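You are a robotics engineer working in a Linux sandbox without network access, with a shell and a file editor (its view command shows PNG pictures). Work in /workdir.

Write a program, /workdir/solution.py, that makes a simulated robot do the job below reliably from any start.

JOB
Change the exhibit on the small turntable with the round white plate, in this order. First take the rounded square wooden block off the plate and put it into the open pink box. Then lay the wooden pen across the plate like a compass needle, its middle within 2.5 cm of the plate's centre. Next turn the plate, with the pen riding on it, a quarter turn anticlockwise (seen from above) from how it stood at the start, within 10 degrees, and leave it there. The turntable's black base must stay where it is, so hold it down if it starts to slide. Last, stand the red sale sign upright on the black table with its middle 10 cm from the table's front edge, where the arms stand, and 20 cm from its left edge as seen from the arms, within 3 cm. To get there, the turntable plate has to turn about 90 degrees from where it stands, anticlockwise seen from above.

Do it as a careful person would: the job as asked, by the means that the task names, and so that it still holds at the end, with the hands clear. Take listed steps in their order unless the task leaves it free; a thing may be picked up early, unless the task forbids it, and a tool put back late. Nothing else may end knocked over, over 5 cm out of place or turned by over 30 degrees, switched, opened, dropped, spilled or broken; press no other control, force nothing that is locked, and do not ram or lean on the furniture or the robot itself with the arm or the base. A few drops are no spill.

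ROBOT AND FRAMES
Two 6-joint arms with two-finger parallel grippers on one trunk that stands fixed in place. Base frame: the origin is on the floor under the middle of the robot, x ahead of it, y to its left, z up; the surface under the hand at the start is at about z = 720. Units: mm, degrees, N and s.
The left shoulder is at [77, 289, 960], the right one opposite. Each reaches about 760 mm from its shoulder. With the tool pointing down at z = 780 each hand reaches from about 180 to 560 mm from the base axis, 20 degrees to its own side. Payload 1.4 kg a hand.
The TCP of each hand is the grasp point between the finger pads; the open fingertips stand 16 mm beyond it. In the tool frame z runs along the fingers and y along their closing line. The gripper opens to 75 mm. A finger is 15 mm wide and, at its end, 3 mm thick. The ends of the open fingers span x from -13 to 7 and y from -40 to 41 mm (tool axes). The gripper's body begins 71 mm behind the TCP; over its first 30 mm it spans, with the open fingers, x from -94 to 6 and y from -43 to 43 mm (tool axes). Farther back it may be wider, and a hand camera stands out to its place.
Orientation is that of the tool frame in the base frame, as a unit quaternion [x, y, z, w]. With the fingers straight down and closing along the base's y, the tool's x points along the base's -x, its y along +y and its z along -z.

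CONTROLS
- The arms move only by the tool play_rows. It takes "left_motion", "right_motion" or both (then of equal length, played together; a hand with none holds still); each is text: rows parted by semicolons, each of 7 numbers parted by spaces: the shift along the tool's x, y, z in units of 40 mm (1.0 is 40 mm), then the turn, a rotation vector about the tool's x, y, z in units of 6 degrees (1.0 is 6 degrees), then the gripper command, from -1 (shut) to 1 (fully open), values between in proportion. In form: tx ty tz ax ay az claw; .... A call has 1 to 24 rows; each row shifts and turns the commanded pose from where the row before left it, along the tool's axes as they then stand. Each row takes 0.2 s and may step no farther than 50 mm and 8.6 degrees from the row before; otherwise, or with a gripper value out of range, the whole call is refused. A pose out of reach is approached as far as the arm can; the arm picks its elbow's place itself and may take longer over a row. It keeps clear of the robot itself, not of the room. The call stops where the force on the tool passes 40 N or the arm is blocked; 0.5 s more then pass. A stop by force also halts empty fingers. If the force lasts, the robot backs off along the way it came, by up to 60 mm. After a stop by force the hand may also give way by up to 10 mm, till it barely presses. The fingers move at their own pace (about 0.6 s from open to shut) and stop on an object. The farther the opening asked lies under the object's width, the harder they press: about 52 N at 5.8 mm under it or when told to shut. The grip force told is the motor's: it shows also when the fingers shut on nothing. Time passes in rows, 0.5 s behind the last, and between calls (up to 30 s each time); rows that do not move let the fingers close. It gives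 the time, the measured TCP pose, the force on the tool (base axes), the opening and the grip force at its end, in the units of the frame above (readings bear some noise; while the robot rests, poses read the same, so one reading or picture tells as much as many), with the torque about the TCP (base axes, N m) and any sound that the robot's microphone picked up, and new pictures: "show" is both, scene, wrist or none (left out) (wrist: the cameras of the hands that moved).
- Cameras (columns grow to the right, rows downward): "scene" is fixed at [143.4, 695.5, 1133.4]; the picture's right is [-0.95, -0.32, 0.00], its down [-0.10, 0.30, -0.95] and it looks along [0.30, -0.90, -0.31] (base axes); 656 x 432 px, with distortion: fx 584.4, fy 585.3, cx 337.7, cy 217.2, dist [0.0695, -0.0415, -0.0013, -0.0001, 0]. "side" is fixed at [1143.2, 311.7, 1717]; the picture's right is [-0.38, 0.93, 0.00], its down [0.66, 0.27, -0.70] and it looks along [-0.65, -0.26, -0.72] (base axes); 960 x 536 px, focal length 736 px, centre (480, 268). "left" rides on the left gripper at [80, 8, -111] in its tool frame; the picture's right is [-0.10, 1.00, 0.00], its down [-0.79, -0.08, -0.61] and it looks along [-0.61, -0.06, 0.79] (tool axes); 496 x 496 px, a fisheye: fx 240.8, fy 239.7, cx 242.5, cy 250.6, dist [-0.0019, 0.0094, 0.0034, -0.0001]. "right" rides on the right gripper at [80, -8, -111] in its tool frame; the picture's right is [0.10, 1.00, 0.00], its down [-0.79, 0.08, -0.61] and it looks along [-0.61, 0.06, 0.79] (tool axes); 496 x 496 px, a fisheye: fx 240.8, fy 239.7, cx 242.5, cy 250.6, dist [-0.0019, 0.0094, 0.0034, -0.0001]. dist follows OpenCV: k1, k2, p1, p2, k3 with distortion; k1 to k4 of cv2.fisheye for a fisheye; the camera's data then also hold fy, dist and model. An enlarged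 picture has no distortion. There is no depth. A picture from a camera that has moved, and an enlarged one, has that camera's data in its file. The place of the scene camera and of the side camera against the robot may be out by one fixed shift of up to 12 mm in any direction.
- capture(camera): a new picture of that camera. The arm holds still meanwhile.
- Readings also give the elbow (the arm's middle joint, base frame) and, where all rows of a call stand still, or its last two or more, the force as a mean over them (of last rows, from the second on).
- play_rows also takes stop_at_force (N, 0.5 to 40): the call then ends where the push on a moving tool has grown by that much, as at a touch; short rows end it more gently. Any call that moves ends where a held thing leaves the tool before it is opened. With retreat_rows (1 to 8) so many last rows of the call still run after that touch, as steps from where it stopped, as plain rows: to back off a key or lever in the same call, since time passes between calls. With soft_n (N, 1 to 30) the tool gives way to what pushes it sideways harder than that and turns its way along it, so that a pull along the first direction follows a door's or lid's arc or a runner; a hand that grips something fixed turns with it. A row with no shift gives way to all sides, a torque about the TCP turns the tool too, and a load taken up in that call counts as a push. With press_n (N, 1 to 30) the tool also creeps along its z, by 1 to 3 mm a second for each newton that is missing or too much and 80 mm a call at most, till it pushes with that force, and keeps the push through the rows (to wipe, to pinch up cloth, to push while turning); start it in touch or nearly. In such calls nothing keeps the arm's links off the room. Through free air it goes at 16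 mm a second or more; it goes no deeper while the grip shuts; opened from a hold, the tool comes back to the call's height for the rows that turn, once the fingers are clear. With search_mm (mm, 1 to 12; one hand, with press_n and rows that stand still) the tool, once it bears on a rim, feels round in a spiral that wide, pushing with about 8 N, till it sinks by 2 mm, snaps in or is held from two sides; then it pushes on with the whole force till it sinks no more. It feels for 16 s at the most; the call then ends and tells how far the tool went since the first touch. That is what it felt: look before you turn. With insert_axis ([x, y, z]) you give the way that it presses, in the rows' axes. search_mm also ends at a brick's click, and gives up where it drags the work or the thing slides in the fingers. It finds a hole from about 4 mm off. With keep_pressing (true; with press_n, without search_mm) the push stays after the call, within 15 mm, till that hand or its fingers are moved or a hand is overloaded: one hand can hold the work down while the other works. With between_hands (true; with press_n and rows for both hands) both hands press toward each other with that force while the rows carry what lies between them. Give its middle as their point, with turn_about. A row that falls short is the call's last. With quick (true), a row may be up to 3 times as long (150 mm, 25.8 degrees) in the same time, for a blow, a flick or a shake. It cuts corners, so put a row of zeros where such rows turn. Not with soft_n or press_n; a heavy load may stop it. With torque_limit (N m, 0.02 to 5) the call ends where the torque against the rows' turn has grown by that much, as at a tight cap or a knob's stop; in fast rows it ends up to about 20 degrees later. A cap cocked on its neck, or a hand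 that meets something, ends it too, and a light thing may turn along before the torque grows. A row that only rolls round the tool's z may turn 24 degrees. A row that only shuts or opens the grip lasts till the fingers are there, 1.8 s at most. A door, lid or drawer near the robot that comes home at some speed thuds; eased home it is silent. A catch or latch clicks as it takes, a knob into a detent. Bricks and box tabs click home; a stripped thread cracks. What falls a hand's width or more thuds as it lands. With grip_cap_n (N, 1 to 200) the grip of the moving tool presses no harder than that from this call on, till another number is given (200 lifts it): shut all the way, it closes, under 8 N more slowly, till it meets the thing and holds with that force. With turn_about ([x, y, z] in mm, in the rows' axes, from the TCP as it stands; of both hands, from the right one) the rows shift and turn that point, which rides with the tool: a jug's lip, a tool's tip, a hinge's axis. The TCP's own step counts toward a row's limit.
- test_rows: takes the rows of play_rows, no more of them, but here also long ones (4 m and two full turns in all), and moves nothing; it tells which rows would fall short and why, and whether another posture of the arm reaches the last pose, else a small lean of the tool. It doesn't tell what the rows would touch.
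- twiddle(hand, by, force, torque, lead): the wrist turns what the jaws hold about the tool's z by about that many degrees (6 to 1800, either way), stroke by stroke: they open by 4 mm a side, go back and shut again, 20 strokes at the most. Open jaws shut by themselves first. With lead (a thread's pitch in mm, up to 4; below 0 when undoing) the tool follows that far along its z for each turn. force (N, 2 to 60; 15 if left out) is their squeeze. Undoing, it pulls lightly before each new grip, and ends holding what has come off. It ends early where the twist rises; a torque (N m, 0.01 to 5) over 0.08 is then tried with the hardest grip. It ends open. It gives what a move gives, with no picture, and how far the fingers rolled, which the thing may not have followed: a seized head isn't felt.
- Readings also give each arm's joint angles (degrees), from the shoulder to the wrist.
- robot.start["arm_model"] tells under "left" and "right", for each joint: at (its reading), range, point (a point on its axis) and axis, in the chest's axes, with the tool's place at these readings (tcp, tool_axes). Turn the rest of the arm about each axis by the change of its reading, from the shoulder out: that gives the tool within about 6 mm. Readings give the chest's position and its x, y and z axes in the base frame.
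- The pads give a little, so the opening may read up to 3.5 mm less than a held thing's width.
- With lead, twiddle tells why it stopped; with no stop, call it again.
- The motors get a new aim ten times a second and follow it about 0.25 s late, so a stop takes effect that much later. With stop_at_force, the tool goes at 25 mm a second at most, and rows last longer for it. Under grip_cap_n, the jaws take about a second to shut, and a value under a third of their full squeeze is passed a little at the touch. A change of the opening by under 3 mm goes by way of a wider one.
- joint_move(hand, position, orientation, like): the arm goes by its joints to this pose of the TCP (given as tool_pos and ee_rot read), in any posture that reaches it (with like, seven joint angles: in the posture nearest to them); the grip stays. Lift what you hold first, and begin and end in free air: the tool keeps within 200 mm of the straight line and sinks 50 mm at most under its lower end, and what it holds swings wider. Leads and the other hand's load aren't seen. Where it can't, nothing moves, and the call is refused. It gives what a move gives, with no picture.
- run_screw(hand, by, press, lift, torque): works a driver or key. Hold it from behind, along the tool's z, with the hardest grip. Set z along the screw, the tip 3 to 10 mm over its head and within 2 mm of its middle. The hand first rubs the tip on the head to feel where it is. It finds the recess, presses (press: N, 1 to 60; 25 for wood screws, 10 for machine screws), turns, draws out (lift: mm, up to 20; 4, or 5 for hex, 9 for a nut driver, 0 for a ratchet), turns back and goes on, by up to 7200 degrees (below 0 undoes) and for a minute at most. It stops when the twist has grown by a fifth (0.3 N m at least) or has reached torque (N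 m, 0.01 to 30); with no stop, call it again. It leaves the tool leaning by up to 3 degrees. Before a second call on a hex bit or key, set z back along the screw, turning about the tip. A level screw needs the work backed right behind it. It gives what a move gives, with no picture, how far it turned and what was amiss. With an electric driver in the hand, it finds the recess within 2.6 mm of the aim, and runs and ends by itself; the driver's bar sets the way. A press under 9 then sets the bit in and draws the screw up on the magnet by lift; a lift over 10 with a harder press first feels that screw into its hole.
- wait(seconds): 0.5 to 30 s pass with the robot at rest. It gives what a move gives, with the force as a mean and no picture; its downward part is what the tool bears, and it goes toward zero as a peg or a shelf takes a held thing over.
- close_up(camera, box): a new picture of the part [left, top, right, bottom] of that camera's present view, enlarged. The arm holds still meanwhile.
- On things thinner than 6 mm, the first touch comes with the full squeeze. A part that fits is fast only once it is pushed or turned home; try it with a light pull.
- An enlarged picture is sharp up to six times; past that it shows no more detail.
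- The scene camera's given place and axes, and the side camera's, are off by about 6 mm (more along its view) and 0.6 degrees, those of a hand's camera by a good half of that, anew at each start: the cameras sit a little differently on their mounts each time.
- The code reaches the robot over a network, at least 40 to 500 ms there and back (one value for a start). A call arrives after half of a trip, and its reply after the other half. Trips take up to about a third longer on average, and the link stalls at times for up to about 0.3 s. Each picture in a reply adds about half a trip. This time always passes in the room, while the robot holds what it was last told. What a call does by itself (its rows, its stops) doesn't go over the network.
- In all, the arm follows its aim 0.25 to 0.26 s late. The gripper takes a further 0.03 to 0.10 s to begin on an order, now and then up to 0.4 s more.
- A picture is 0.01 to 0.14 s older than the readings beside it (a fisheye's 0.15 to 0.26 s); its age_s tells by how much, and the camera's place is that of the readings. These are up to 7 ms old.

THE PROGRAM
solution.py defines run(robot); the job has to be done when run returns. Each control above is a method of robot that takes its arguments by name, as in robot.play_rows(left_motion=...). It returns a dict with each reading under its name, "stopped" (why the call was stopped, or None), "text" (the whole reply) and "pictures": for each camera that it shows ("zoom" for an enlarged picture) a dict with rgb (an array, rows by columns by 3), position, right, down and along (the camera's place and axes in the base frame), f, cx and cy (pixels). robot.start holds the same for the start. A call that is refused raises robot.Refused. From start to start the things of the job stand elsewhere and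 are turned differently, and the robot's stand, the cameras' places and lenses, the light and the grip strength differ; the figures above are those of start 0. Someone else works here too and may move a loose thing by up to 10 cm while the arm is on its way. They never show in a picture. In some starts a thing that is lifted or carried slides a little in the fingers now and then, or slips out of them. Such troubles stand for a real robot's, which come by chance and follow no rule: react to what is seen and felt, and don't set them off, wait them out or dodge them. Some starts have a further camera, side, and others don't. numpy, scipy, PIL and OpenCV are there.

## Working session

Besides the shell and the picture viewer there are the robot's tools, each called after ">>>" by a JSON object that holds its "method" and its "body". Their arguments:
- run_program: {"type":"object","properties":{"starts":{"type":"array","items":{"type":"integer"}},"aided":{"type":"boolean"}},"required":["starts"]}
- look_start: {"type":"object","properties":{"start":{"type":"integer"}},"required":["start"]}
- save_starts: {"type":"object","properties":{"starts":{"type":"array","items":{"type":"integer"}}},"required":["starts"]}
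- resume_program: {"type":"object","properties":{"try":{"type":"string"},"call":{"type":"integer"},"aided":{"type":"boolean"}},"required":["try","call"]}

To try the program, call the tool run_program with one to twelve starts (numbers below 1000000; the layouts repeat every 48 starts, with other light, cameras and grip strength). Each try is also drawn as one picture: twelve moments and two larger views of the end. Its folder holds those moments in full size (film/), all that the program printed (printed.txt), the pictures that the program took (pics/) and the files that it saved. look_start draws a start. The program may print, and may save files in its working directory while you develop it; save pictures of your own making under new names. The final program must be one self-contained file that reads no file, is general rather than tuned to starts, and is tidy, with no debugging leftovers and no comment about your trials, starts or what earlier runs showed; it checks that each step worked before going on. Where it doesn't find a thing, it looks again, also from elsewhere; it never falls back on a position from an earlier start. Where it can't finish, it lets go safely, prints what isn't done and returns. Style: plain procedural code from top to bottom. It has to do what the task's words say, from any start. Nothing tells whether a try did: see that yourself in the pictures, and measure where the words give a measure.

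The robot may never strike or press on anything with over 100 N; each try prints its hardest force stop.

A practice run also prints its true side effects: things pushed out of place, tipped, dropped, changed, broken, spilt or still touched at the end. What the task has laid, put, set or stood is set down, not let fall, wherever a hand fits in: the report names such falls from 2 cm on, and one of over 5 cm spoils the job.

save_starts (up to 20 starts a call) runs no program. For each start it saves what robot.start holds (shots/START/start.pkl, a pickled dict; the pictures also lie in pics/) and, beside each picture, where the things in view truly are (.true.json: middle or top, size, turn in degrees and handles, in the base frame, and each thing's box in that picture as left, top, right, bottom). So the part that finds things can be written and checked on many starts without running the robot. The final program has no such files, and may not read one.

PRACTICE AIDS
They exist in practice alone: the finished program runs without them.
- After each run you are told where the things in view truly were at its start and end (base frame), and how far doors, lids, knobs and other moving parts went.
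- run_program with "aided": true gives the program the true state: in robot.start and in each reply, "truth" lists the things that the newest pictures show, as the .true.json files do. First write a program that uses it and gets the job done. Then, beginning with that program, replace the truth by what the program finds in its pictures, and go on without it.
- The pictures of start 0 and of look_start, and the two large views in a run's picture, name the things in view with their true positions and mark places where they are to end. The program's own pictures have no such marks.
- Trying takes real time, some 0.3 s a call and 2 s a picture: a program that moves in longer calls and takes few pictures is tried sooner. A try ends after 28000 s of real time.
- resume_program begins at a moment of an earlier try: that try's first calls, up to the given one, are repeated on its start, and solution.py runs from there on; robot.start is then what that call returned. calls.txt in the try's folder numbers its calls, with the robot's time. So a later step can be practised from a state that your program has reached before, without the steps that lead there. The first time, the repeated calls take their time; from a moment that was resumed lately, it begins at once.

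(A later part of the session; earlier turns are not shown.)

>>> {"method": "run_program", "body": {"starts": [1068,1069,1070,1071,1072,1073,1074,1075,1076,1077,1078,1079], "aided": false}}

```text
start 1068: the program ran to its end; ended at 221 s after 121 calls; force stops 0; side effects: none; picture: runs/046_start1068/film.png
truly, at the start (base frame, mm): wooden soap bar middle [430.0, -60.0, 782.0], turned -90.0 degrees; gift box top [313.0, -284.0, 724.0], turned -88.0 degrees; wooden pen middle [333.0, 181.0, 741.0], turned 0.0 degrees; show turntable top top [430.0, -50.0, 762.0], turned -90.0 degrees; turntable plate middle [430.0, -50.0, 758.0], turned to 0.0 degrees (shut 0.0, open 360.0); sale sign middle [579.0, 38.0, 805.0], turned -90.0 degrees; display table front strip top [355.0, -300.0, 720.0], turned -90.0 degrees; show turntable middle [411.0, -50.0, 736.0], turned -90.0 degrees; turntable key middle [318.0, -50.0, 745.0], slid to -0.0 (shut 0.0, open 3.0); gift box middle [313.0, -284.0, 746.0], turned -88.0 degrees; near case latch middle [683.0, -324.0, 888.0], turned to 176.0 degrees (shut 0.0, open 176.0)
truly, at the end (base frame, mm): wooden soap bar middle [311.0, -285.0, 743.0], turned 179.0 degrees; gift box top [313.0, -284.0, 724.0], turned -88.0 degrees; wooden pen middle [430.0, -50.0, 783.0], turned 48.0 degrees; show turntable top top [430.0, -50.0, 762.0], turned 1.0 degrees; turntable plate middle [430.0, -50.0, 758.0], turned to 90.7 degrees (shut 0.0, open 360.0); sale sign middle [313.0, 169.0, 805.0], turned -90.0 degrees; display table front strip top [355.0, -300.0, 720.0], turned -90.0 degrees; show turntable middle [411.0, -50.0, 736.0], turned -90.0 degrees; gift box middle [313.0, -284.0, 746.0], turned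 -88.0 degrees; turntable key middle [318.0, -50.0, 745.0], slid to -0.0 (shut 0.0, open 3.0); near case latch middle [683.0, -324.0, 888.0], turned to 176.0 degrees (shut 0.0, open 176.0); near stay arm middle [538.0, -694.0, 982.0], turned to -0.0 degrees (shut -4.0, open 175.0)
truly, parts that move: turntable plate turns from 0 (shut) to 360 (open) degrees: 0 at the start, -8.6 to 90.7 on the way, 90.7 at the end; turntable key slides from 0 (shut) to 3 (open) mm: -0 at the start, -0 to -0 on the way, -0 at the end; near case latch turns from 0 (shut) to 176 (open) degrees: 176 at the start, 176 to 176 on the way, 176 at the end; near stay arm turns from -4 (shut) to 175 (open) degrees: -0 at the start, -0 to -0 on the way, -0 at the end
done

start 1069: the program ran to its end; ended at 245 s after 131 calls; force stops 0; side effects: none; picture: runs/046_start1069/film.png
truly, at the start (base frame, mm): wooden soap bar middle [430.0, -110.0, 782.0], turned -90.0 degrees; gift box top [408.0, -314.0, 724.0], turned 78.0 degrees; wooden pen middle [349.0, 183.0, 741.0], turned 0.0 degrees; show turntable top top [430.0, -100.0, 762.0], turned -90.0 degrees; turntable plate middle [430.0, -100.0, 758.0], turned to 0.0 degrees (shut 0.0, open 360.0); sale sign middle [603.0, 53.0, 805.0], turned -90.0 degrees; display table front strip top [355.0, -350.0, 720.0], turned -90.0 degrees; show turntable middle [411.0, -100.0, 736.0], turned -90.0 degrees; turntable key middle [318.0, -100.0, 745.0], slid to -0.0 (shut 0.0, open 3.0); gift box middle [408.0, -314.0, 746.0], turned 78.0 degrees
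truly, at the end (base frame, mm): wooden soap bar middle [408.0, -315.0, 743.0], turned -180.0 degrees; gift box top [408.0, -314.0, 724.0], turned 78.0 degrees; wooden pen middle [427.0, -101.0, 783.0], turned 48.0 degrees; show turntable top top [430.0, -100.0, 762.0], turned 4.0 degrees; turntable plate middle [430.0, -100.0, 758.0], turned to 93.9 degrees (shut 0.0, open 360.0); sale sign middle [309.0, 119.0, 805.0], turned -89.0 degrees; display table front strip top [355.0, -350.0, 720.0], turned -90.0 degrees; show turntable middle [411.0, -100.0, 736.0], turned -90.0 degrees; gift box middle [408.0, -314.0, 746.0], turned 78.0 degrees; turntable key middle [318.0, -100.0, 745.0], slid to -0.0 (shut 0.0, open 3.0); near case latch middle [683.0, -374.0, 888.0], turned to 176.0 degrees (shut 0.0, open 176.0)
truly, parts that move: turntable plate turns from 0 (shut) to 360 (open) degrees: 0 at the start, -1.9 to 94.7 on the way, 93.9 at the end; turntable key slides from 0 (shut) to 3 (open) mm: -0 at the start, -0 to -0 on the way, -0 at the end; near case latch turns from 0 (shut) to 176 (open) degrees: 176 at the start, 176 to 176 on the way, 176 at the end
done

start 1070: the program ran to its end; ended at 229 s after 150 calls; force stops 0; side effects: none; picture: runs/046_start1070/film.png
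truly, at the start (base frame, mm): wooden soap bar middle [430.0, -60.0, 782.0], turned -90.0 degrees; gift box top [413.0, -389.0, 724.0], turned -103.0 degrees; wooden pen middle [341.0, 133.0, 741.0], turned 0.0 degrees; show turntable top top [430.0, -50.0, 762.0], turned -90.0 degrees; turntable plate middle [430.0, -50.0, 758.0], turned to 0.0 degrees (shut 0.0, open 360.0); sale sign middle [668.0, 180.0, 805.0], turned -90.0 degrees; display table front strip top [355.0, -300.0, 720.0], turned -90.0 degrees; show turntable middle [411.0, -50.0, 736.0], turned -90.0 degrees; turntable key middle [318.0, -50.0, 745.0], slid to -0.0 (shut 0.0, open 3.0); gift box middle [413.0, -389.0, 746.0], turned -103.0 degrees; near case latch middle [683.0, -324.0, 888.0], turned to 176.0 degrees (shut 0.0, open 176.0)
truly, at the end (base frame, mm): wooden soap bar middle [410.0, -389.0, 743.0], turned 172.0 degrees; gift box top [413.0, -389.0, 724.0], turned -103.0 degrees; wooden pen middle [429.0, -49.0, 783.0], turned 42.0 degrees; show turntable top top [430.0, -50.0, 762.0], turned -1.0 degrees; turntable plate middle [430.0, -50.0, 758.0], turned to 89.2 degrees (shut 0.0, open 360.0); sale sign middle [315.0, 174.0, 805.0], turned -90.0 degrees; display table front strip top [355.0, -300.0, 720.0], turned -90.0 degrees; show turntable middle [411.0, -50.0, 736.0], turned -90.0 degrees; gift box middle [413.0, -389.0, 746.0], turned -103.0 degrees; turntable key middle [318.0, -50.0, 745.0], slid to -0.0 (shut 0.0, open 3.0); near case latch middle [683.0, -324.0, 888.0], turned to 176.0 degrees (shut 0.0, open 176.0); near stay arm middle [538.0, -694.0, 982.0], turned to -0.0 degrees (shut -4.0, open 175.0)
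truly, parts that move: turntable plate turns from 0 (shut) to 360 (open) degrees: 0 at the start, -3.8 to 89.2 on the way, 89.2 at the end; turntable key slides from 0 (shut) to 3 (open) mm: -0 at the start, -0 to -0 on the way, -0 at the end; near case latch turns from 0 (shut) to 176 (open) degrees: 176 at the start, 176 to 176 on the way, 176 at the end; near stay arm turns from -4 (shut) to 175 (open) degrees: -0 at the start, -0 to -0 on the way, -0 at the end
setback: the sign isn't at its place, facing the front
done

start 1071: the program ran to its end; ended at 238 s after 162 calls; force stops 0; side effects: none; picture: runs/046_start1071/film.png
truly, at the start (base frame, mm): wooden soap bar middle [430.0, -60.0, 782.0], turned -90.0 degrees; gift box top [348.0, -297.0, 724.0], turned -134.0 degrees; wooden pen middle [471.0, 125.0, 741.0], turned 0.0 degrees; show turntable top top [430.0, -50.0, 762.0], turned -90.0 degrees; turntable plate middle [430.0, -50.0, 758.0], turned to 0.0 degrees (shut 0.0, open 360.0); sale sign middle [704.0, -64.0, 805.0], turned -90.0 degrees; display table front strip top [355.0, -300.0, 720.0], turned -90.0 degrees; show turntable middle [411.0, -50.0, 736.0], turned -90.0 degrees; gift box middle [348.0, -297.0, 746.0], turned -134.0 degrees; turntable key middle [318.0, -50.0, 745.0], slid to -0.0 (shut 0.0, open 3.0); near case latch middle [683.0, -324.0, 888.0], turned to 176.0 degrees (shut 0.0, open 176.0); wooden screwdriver middle [726.0, -445.0, 925.0], turned 180.0 degrees; large wooden spanner middle [737.0, -518.0, 931.0], turned 1.0 degrees
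truly, at the end (base frame, mm): wooden soap bar middle [343.0, -299.0, 743.0], turned -178.0 degrees; gift box top [348.0, -297.0, 724.0], turned -134.0 degrees; wooden pen middle [427.0, -51.0, 783.0], turned 41.0 degrees; show turntable top top [430.0, -50.0, 762.0], turned 2.0 degrees; turntable plate middle [430.0, -50.0, 758.0], turned to 91.5 degrees (shut 0.0, open 360.0); sale sign middle [315.0, 174.0, 805.0], turned -90.0 degrees; display table front strip top [355.0, -300.0, 720.0], turned -90.0 degrees; show turntable middle [411.0, -50.0, 736.0], turned -90.0 degrees; gift box middle [348.0, -297.0, 746.0], turned -134.0 degrees; turntable key middle [318.0, -50.0, 745.0], slid to -0.0 (shut 0.0, open 3.0); near case latch middle [683.0, -324.0, 888.0], turned to 176.0 degrees (shut 0.0, open 176.0); near stay arm middle [538.0, -694.0, 982.0], turned to -0.0 degrees (shut -4.0, open 175.0)
truly, parts that move: turntable plate turns from 0 (shut) to 360 (open) degrees: 0 at the start, -3.1 to 91.7 on the way, 91.5 at the end; turntable key slides from 0 (shut) to 3 (open) mm: -0 at the start, -0 to -0 on the way, -0 at the end; near case latch turns from 0 (shut) to 176 (open) degrees: 176 at the start, 176 to 176 on the way, 176 at the end; near stay arm turns from -4 (shut) to 175 (open) degrees: -0 at the start, -0 to -0 on the way, -0 at the end; far case latch turns from 0 (shut) to 176 (open) degrees: 176 at the start, 176 to 176 on the way, 176 at the end
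setback: the sign isn't at its place, facing the front
done

start 1072: the program ran to its end; ended at 187 s after 123 calls; force stops 0; side effects: none; picture: runs/046_start1072/film.png
truly, at the start (base frame, mm): wooden soap bar middle [430.0, -60.0, 782.0], turned -90.0 degrees; gift box top [387.0, -414.0, 724.0], turned 83.0 degrees; wooden pen middle [487.0, 151.0, 741.0], turned 0.0 degrees; show turntable top top [430.0, -50.0, 762.0], turned -90.0 degrees; turntable plate middle [430.0, -50.0, 758.0], turned to 0.0 degrees (shut 0.0, open 360.0); sale sign middle [651.0, 28.0, 805.0], turned -90.0 degrees; display table front strip top [355.0, -300.0, 720.0], turned -90.0 degrees; show turntable middle [411.0, -50.0, 736.0], turned -90.0 degrees; turntable key middle [318.0, -50.0, 745.0], slid to -0.0 (shut 0.0, open 3.0); gift box middle [387.0, -414.0, 746.0], turned 83.0 degrees; near case latch middle [683.0, -324.0, 888.0], turned to 176.0 degrees (shut 0.0, open 176.0)
truly, at the end (base frame, mm): wooden soap bar middle [388.0, -414.0, 743.0], turned 170.0 degrees; gift box top [390.0, -415.0, 724.0], turned 83.0 degrees; wooden pen middle [429.0, -53.0, 783.0], turned 49.0 degrees; show turntable top top [430.0, -50.0, 762.0], turned 0.0 degrees; turntable plate middle [430.0, -50.0, 758.0], turned to 90.1 degrees (shut 0.0, open 360.0); sale sign middle [324.0, 166.0, 805.0], turned -92.0 degrees; display table front strip top [355.0, -300.0, 720.0], turned -90.0 degrees; show turntable middle [411.0, -50.0, 736.0], turned -90.0 degrees; gift box middle [390.0, -415.0, 746.0], turned 83.0 degrees; turntable key middle [318.0, -50.0, 745.0], slid to -0.0 (shut 0.0, open 3.0); near case latch middle [683.0, -324.0, 888.0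], turned to 176.0 degrees (shut 0.0, open 176.0); near stay arm middle [538.0, -694.0, 982.0], turned to -0.0 degrees (shut -4.0, open 175.0)
truly, parts that move: turntable plate turns from 0 (shut) to 360 (open) degrees: 0 at the start, -9.4 to 90.1 on the way, 90.1 at the end; turntable key slides from 0 (shut) to 3 (open) mm: -0 at the start, -0 to -0 on the way, -0 at the end; near case latch turns from 0 (shut) to 176 (open) degrees: 176 at the start, 176 to 176 on the way, 176 at the end; near stay arm turns from -4 (shut) to 175 (open) degrees: -0 at the start, -0 to -0 on the way, -0 at the end
done

start 1073: the program ran to its end; ended at 273 s after 174 calls; force stops 0; side effects: none; picture: runs/046_start1073/film.png
truly, at the start (base frame, mm): wooden soap bar middle [430.0, -60.0, 782.0], turned -90.0 degrees; gift box top [317.0, -342.0, 724.0], turned -72.0 degrees; wooden pen middle [494.0, 130.0, 741.0], turned 0.0 degrees; show turntable top top [430.0, -50.0, 762.0], turned -90.0 degrees; turntable plate middle [430.0, -50.0, 758.0], turned to 0.0 degrees (shut 0.0, open 360.0); sale sign middle [613.0, -75.0, 805.0], turned -90.0 degrees; display table front strip top [355.0, -300.0, 720.0], turned -90.0 degrees; show turntable middle [411.0, -50.0, 736.0], turned -90.0 degrees; turntable key middle [318.0, -50.0, 745.0], slid to -0.0 (shut 0.0, open 3.0); gift box middle [317.0, -342.0, 746.0], turned -72.0 degrees; near case latch middle [683.0, -324.0, 888.0], turned to 176.0 degrees (shut 0.0, open 176.0)
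truly, at the end (base frame, mm): wooden soap bar middle [314.0, -344.0, 743.0], turned 170.0 degrees; gift box top [317.0, -342.0, 724.0], turned -72.0 degrees; wooden pen middle [429.0, -52.0, 783.0], turned 47.0 degrees; show turntable top top [430.0, -50.0, 762.0], turned -2.0 degrees; turntable plate middle [430.0, -50.0, 758.0], turned to 88.5 degrees (shut 0.0, open 360.0); sale sign middle [315.0, 176.0, 805.0], turned -90.0 degrees; display table front strip top [355.0, -300.0, 720.0], turned -90.0 degrees; show turntable middle [411.0, -50.0, 736.0], turned -90.0 degrees; gift box middle [317.0, -342.0, 746.0], turned -72.0 degrees; turntable key middle [318.0, -50.0, 745.0], slid to -0.0 (shut 0.0, open 3.0); near case latch middle [683.0, -324.0, 888.0], turned to 176.0 degrees (shut 0.0, open 176.0); near stay arm middle [538.0, -694.0, 982.0], turned to -0.0 degrees (shut -4.0, open 175.0)
truly, parts that move: turntable plate turns from 0 (shut) to 360 (open) degrees: 0 at the start, -0.4 to 88.5 on the way, 88.5 at the end; turntable key slides from 0 (shut) to 3 (open) mm: -0 at the start, -0 to -0 on the way, -0 at the end; near case latch turns from 0 (shut) to 176 (open) degrees: 176 at the start, 176 to 176 on the way, 176 at the end; near stay arm turns from -4 (shut) to 175 (open) degrees: -0 at the start, -0 to -0 on the way, -0 at the end
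setback: the fingers missed the pen
setback: the sign isn't at its place, facing the front
done

start 1074: the program ran to its end; ended at 235 s after 130 calls; force stops 0; side effects: none; picture: runs/046_start1074/film.png
truly, at the start (base frame, mm): wooden soap bar middle [430.0, -110.0, 782.0], turned -90.0 degrees; gift box top [332.0, -276.0, 724.0], turned -171.0 degrees; wooden pen middle [483.0, 169.0, 741.0], turned 0.0 degrees; show turntable top top [430.0, -100.0, 762.0], turned -90.0 degrees; turntable plate middle [430.0, -100.0, 758.0], turned to 0.0 degrees (shut 0.0, open 360.0); sale sign middle [638.0, 51.0, 805.0], turned -90.0 degrees; display table front strip top [355.0, -350.0, 720.0], turned -90.0 degrees; show turntable middle [411.0, -100.0, 736.0], turned -90.0 degrees; turntable key middle [318.0, -100.0, 745.0], slid to -0.0 (shut 0.0, open 3.0); gift box middle [332.0, -276.0, 746.0], turned -171.0 degrees; near stay arm middle [538.0, -744.0, 982.0], turned to -0.0 degrees (shut -4.0, open 175.0)
truly, at the end (base frame, mm): wooden soap bar middle [332.0, -277.0, 743.0], turned -178.0 degrees; gift box top [332.0, -276.0, 724.0], turned -171.0 degrees; wooden pen middle [429.0, -103.0, 783.0], turned 56.0 degrees; show turntable top top [430.0, -100.0, 762.0], turned 0.0 degrees; turntable plate middle [430.0, -100.0, 758.0], turned to 90.1 degrees (shut 0.0, open 360.0); sale sign middle [316.0, 120.0, 805.0], turned -90.0 degrees; display table front strip top [355.0, -350.0, 720.0], turned -90.0 degrees; show turntable middle [411.0, -100.0, 736.0], turned -90.0 degrees; gift box middle [332.0, -276.0, 746.0], turned -171.0 degrees; turntable key middle [318.0, -100.0, 745.0], slid to -0.0 (shut 0.0, open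 3.0); near case latch middle [683.0, -374.0, 888.0], turned to 176.0 degrees (shut 0.0, open 176.0)
truly, parts that move: turntable plate turns from 0 (shut) to 360 (open) degrees: 0 at the start, -12.9 to 90.1 on the way, 90.1 at the end; turntable key slides from 0 (shut) to 3 (open) mm: -0 at the start, -0 to -0 on the way, -0 at the end; near stay arm turns from -4 (shut) to 175 (open) degrees: -0 at the start, -0 to -0 on the way, -0 at the end; near case latch turns from 0 (shut) to 176 (open) degrees: 176 at the start, 176 to 176 on the way, 176 at the end
done

start 1075: the program ran to its end; ended at 298 s after 164 calls; force stops 0; side effects: none; picture: runs/046_start1075/film.png
truly, at the start (base frame, mm): wooden soap bar middle [430.0, -10.0, 782.0], turned -90.0 degrees; gift box top [439.0, -303.0, 724.0], turned -92.0 degrees; wooden pen middle [412.0, 140.0, 741.0], turned 0.0 degrees; show turntable top top [430.0, 0.0, 762.0], turned -90.0 degrees; turntable plate middle [430.0, 0.0, 758.0], turned to 0.0 degrees (shut 0.0, open 360.0); sale sign middle [569.0, 215.0, 805.0], turned -90.0 degrees; display table front strip top [355.0, -250.0, 720.0], turned -90.0 degrees; show turntable middle [411.0, 0.0, 736.0], turned -90.0 degrees; turntable key middle [318.0, 0.0, 745.0], slid to -0.0 (shut 0.0, open 3.0); gift box middle [439.0, -303.0, 746.0], turned -92.0 degrees; near case latch middle [683.0, -274.0, 888.0], turned to 176.0 degrees (shut 0.0, open 176.0)
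truly, at the end (base frame, mm): wooden soap bar middle [438.0, -303.0, 743.0], turned -180.0 degrees; gift box top [439.0, -303.0, 724.0], turned -92.0 degrees; wooden pen middle [428.0, -3.0, 770.0], turned 55.0 degrees; show turntable top top [430.0, 0.0, 762.0], turned -2.0 degrees; turntable plate middle [430.0, 0.0, 758.0], turned to 88.3 degrees (shut 0.0, open 360.0); sale sign middle [312.0, 225.0, 805.0], turned -90.0 degrees; display table front strip top [355.0, -250.0, 720.0], turned -90.0 degrees; show turntable middle [411.0, 0.0, 736.0], turned -90.0 degrees; gift box middle [439.0, -303.0, 746.0], turned -92.0 degrees; near case latch middle [683.0, -274.0, 888.0], turned to 176.0 degrees (shut 0.0, open 176.0); turntable key middle [318.0, 0.0, 745.0], slid to -0.0 (shut 0.0, open 3.0); near stay arm middle [538.0, -644.0, 982.0], turned to -0.0 degrees (shut -4.0, open 175.0); wooden perfume bottle middle [656.0, -604.0, 928.0], turned 92.0 degrees; large wooden spanner middle [737.0, -468.0, 931.0], turned 1.0 degrees
truly, parts that move: turntable plate turns from 0 (shut) to 360 (open) degrees: 0 at the start, -4.1 to 88.3 on the way, 88.3 at the end; turntable key slides from 0 (shut) to 3 (open) mm: -0 at the start, -0 to -0 on the way, -0 at the end; near case latch turns from 0 (shut) to 176 (open) degrees: 176 at the start, 176 to 176 on the way, 176 at the end; near stay arm turns from -4 (shut) to 175 (open) degrees: -0 at the start, -0 to -0 on the way, -0 at the end
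setback: the left arm was stopped: stopped in row 10 (left hand): the held thing left the tool; the commanded pose is now the measured one
done

start 1076: the program ran to its end; ended at 208 s after 131 calls; force stops 0; side effects: none; picture: runs/046_start1076/film.png
truly, at the start (base frame, mm): wooden soap bar middle [480.0, -110.0, 782.0], turned -90.0 degrees; gift box top [454.0, -396.0, 724.0], turned -62.0 degrees; wooden pen middle [402.0, 202.0, 741.0], turned 0.0 degrees; show turntable top top [480.0, -100.0, 762.0], turned -90.0 degrees; turntable plate middle [480.0, -100.0, 758.0], turned to 0.0 degrees (shut 0.0, open 360.0); sale sign middle [592.0, 112.0, 805.0], turned -90.0 degrees; display table front strip top [405.0, -350.0, 720.0], turned -90.0 degrees; show turntable middle [461.0, -100.0, 736.0], turned -90.0 degrees; turntable key middle [368.0, -100.0, 745.0], slid to -0.0 (shut 0.0, open 3.0); gift box middle [454.0, -396.0, 746.0], turned -62.0 degrees; near case latch middle [733.0, -374.0, 888.0], turned to 176.0 degrees (shut 0.0, open 176.0)
truly, at the end (base frame, mm): wooden soap bar middle [452.0, -398.0, 743.0], turned 172.0 degrees; gift box top [454.0, -396.0, 724.0], turned -62.0 degrees; wooden pen middle [479.0, -101.0, 783.0], turned 45.0 degrees; show turntable top top [480.0, -100.0, 762.0], turned -2.0 degrees; turntable plate middle [480.0, -100.0, 758.0], turned to 88.4 degrees (shut 0.0, open 360.0); sale sign middle [360.0, 120.0, 805.0], turned -91.0 degrees; display table front strip top [405.0, -350.0, 720.0], turned -90.0 degrees; show turntable middle [461.0, -100.0, 736.0], turned -90.0 degrees; gift box middle [454.0, -396.0, 746.0], turned -62.0 degrees; turntable key middle [368.0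, -100.0, 745.0], slid to -0.0 (shut 0.0, open 3.0); near case latch middle [733.0, -374.0, 888.0], turned to 176.0 degrees (shut 0.0, open 176.0)
truly, parts that move: turntable plate turns from 0 (shut) to 360 (open) degrees: 0 at the start, -5.6 to 88.4 on the way, 88.4 at the end; turntable key slides from 0 (shut) to 3 (open) mm: -0 at the start, -0 to -0 on the way, -0 at the end; near case latch turns from 0 (shut) to 176 (open) degrees: 176 at the start, 176 to 176 on the way, 176 at the end; near stay arm turns from -4 (shut) to 175 (open) degrees: -0 at the start, -0 to -0 on the way, -0 at the end
done

start 1077: the program ran to its end; ended at 266 s after 160 calls; force stops 0; side effects: none; picture: runs/046_start1077/film.png
truly, at the start (base frame, mm): wooden soap bar middle [480.0, -10.0, 782.0], turned -90.0 degrees; gift box top [432.0, -315.0, 724.0], turned 83.0 degrees; wooden pen middle [516.0, 245.0, 741.0], turned 0.0 degrees; show turntable top top [480.0, 0.0, 762.0], turned -90.0 degrees; turntable plate middle [480.0, 0.0, 758.0], turned to 0.0 degrees (shut 0.0, open 360.0); sale sign middle [753.0, 179.0, 805.0], turned -90.0 degrees; display table front strip top [405.0, -250.0, 720.0], turned -90.0 degrees; show turntable middle [461.0, 0.0, 736.0], turned -90.0 degrees; turntable key middle [368.0, 0.0, 745.0], slid to -0.0 (shut 0.0, open 3.0); gift box middle [432.0, -315.0, 746.0], turned 83.0 degrees; near case latch middle [733.0, -274.0, 888.0], turned to 176.0 degrees (shut 0.0, open 176.0)
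truly, at the end (base frame, mm): wooden soap bar middle [432.0, -316.0, 743.0], turned -180.0 degrees; gift box top [432.0, -315.0, 724.0], turned 83.0 degrees; wooden pen middle [478.0, -3.0, 783.0], turned 49.0 degrees; show turntable top top [480.0, 0.0, 762.0], turned -2.0 degrees; turntable plate middle [480.0, 0.0, 758.0], turned to 88.3 degrees (shut 0.0, open 360.0); sale sign middle [364.0, 229.0, 805.0], turned -90.0 degrees; display table front strip top [405.0, -250.0, 720.0], turned -90.0 degrees; show turntable middle [461.0, 0.0, 736.0], turned -90.0 degrees; gift box middle [432.0, -315.0, 746.0], turned 83.0 degrees; turntable key middle [368.0, 0.0, 745.0], slid to -0.0 (shut 0.0, open 3.0); near case latch middle [733.0, -274.0, 888.0], turned to 176.0 degrees (shut 0.0, open 176.0); near stay arm middle [588.0, -644.0, 982.0], turned to -0.0 degrees (shut -4.0, open 175.0)
truly, parts that move: turntable plate turns from 0 (shut) to 360 (open) degrees: 0 at the start, -1.3 to 88.3 on the way, 88.3 at the end; turntable key slides from 0 (shut) to 3 (open) mm: -0 at the start, -0 to -0 on the way, -0 at the end; near case latch turns from 0 (shut) to 176 (open) degrees: 176 at the start, 176 to 176 on the way, 176 at the end; near stay arm turns from -4 (shut) to 175 (open) degrees: -0 at the start, -0 to -0 on the way, -0 at the end
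setback: the sign isn't at its place, facing the front
done

start 1078: the program ran to its end; ended at 234 s after 142 calls; force stops 0; side effects: none; picture: runs/046_start1078/film.png
truly, at the start (base frame, mm): wooden soap bar middle [430.0, -110.0, 782.0], turned -90.0 degrees; gift box top [293.0, -330.0, 724.0], turned -59.0 degrees; wooden pen middle [403.0, 183.0, 741.0], turned 0.0 degrees; show turntable top top [430.0, -100.0, 762.0], turned -90.0 degrees; turntable plate middle [430.0, -100.0, 758.0], turned to 0.0 degrees (shut 0.0, open 360.0); sale sign middle [642.0, -142.0, 805.0], turned -90.0 degrees; display table front strip top [355.0, -350.0, 720.0], turned -90.0 degrees; show turntable middle [411.0, -100.0, 736.0], turned -90.0 degrees; turntable key middle [318.0, -100.0, 745.0], slid to -0.0 (shut 0.0, open 3.0); gift box middle [293.0, -330.0, 746.0], turned -59.0 degrees; near case latch middle [683.0, -374.0, 888.0], turned to 176.0 degrees (shut 0.0, open 176.0)
truly, at the end (base frame, mm): wooden soap bar middle [294.0, -328.0, 743.0], turned 107.0 degrees; gift box top [293.0, -330.0, 724.0], turned -59.0 degrees; wooden pen middle [425.0, -101.0, 783.0], turned 37.0 degrees; show turntable top top [430.0, -100.0, 762.0], turned 1.0 degrees; turntable plate middle [430.0, -100.0, 758.0], turned to 90.6 degrees (shut 0.0, open 360.0); sale sign middle [306.0, 117.0, 805.0], turned -88.0 degrees; display table front strip top [355.0, -350.0, 720.0], turned -90.0 degrees; show turntable middle [411.0, -100.0, 736.0], turned -90.0 degrees; gift box middle [293.0, -330.0, 746.0], turned -59.0 degrees; turntable key middle [318.0, -100.0, 745.0], slid to -0.0 (shut 0.0, open 3.0); near case latch middle [683.0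, -374.0, 888.0], turned to 176.0 degrees (shut 0.0, open 176.0)
truly, parts that move: turntable plate turns from 0 (shut) to 360 (open) degrees: 0 at the start, -4.6 to 90.6 on the way, 90.6 at the end; turntable key slides from 0 (shut) to 3 (open) mm: -0 at the start, -0 to -0 on the way, -0 at the end; near case latch turns from 0 (shut) to 176 (open) degrees: 176 at the start, 176 to 176 on the way, 176 at the end
done

start 1079: the program ran to its end; ended at 202 s after 126 calls; force stops 0; side effects: none; picture: runs/046_start1079/film.png
truly, at the start (base frame, mm): wooden soap bar middle [480.0, -60.0, 782.0], turned -90.0 degrees; gift box top [421.0, -379.0, 724.0], turned 34.0 degrees; wooden pen middle [491.0, 106.0, 741.0], turned 0.0 degrees; show turntable top top [480.0, -50.0, 762.0], turned -90.0 degrees; turntable plate middle [480.0, -50.0, 758.0], turned to 0.0 degrees (shut 0.0, open 360.0); sale sign middle [643.0, 128.0, 805.0], turned -90.0 degrees; display table front strip top [405.0, -300.0, 720.0], turned -90.0 degrees; show turntable middle [461.0, -50.0, 736.0], turned -90.0 degrees; turntable key middle [368.0, -50.0, 745.0], slid to -0.0 (shut 0.0, open 3.0); gift box middle [421.0, -379.0, 746.0], turned 34.0 degrees; near case latch middle [733.0, -324.0, 888.0], turned to 176.0 degrees (shut 0.0, open 176.0)
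truly, at the end (base frame, mm): wooden soap bar middle [418.0, -377.0, 743.0], turned 173.0 degrees; gift box top [421.0, -379.0, 724.0], turned 34.0 degrees; wooden pen middle [479.0, -52.0, 783.0], turned 43.0 degrees; show turntable top top [480.0, -50.0, 762.0], turned -1.0 degrees; turntable plate middle [480.0, -50.0, 758.0], turned to 89.4 degrees (shut 0.0, open 360.0); sale sign middle [357.0, 176.0, 805.0], turned -88.0 degrees; display table front strip top [405.0, -300.0, 720.0], turned -90.0 degrees; show turntable middle [461.0, -50.0, 736.0], turned -90.0 degrees; gift box middle [421.0, -379.0, 746.0], turned 34.0 degrees; turntable key middle [368.0, -50.0, 745.0], slid to -0.0 (shut 0.0, open 3.0); near case latch middle [733.0, -324.0, 888.0], turned to 176.0 degrees (shut 0.0, open 176.0)
truly, parts that move: turntable plate turns from 0 (shut) to 360 (open) degrees: 0 at the start, -0.5 to 89.4 on the way, 89.4 at the end; turntable key slides from 0 (shut) to 3 (open) mm: -0 at the start, -0 to -0 on the way, -0 at the end; near case latch turns from 0 (shut) to 176 (open) degrees: 176 at the start, 176 to 176 on the way, 176 at the end; near stay arm turns from -4 (shut) to 175 (open) degrees: -0 at the start, -0 to -0 on the way, -0 at the end
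done
```

```bash
cd /workdir && md5sum solution.py dev/final_v4.py && ls runs | tail -3 && grep -H setback runs/043_*/printed.txt runs/045_*/printed.txt runs/046_*/printed.txt | sed 's/runs\///; s/\/printed.txt:setback//' | cut -c1-130
```

```text
dfb6374b91d26b87d75984ef9768b952  solution.py
dfb6374b91d26b87d75984ef9768b952  dev/final_v4.py
046_start1077
046_start1078
046_start1079
043_start1046: the fingers missed the block
043_start1049: the fingers missed the block
043_start1049: the sign isn't at its place, facing the front
043_start1050: the arm has no clear way to the place for the pen
043_start1050: the sign isn't at its place, facing the front
043_start1051: the sign isn't at its place, facing the front
043_start1052: the sign isn't at its place, facing the front
043_start1054: the fingers missed the pen
045_start1058: the fingers missed the pen
045_start1060: the sign isn't at its place, facing the front
045_start1062: the fingers missed the block
045_start1064: the fingers missed the block
045_start1064: the sign isn't at its place, facing the front
045_start1065: the fingers missed the block
046_start1070: the sign isn't at its place, facing the front
046_start1071: the sign isn't at its place, facing the front
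046_start1073: the fingers missed the pen
046_start1073: the sign isn't at its place, facing the front
046_start1075: the left arm was stopped: stopped in row 10 (left hand): the held thing left the tool; the commanded pose is now th
046_start1077: the sign isn't at its place, facing the front
```

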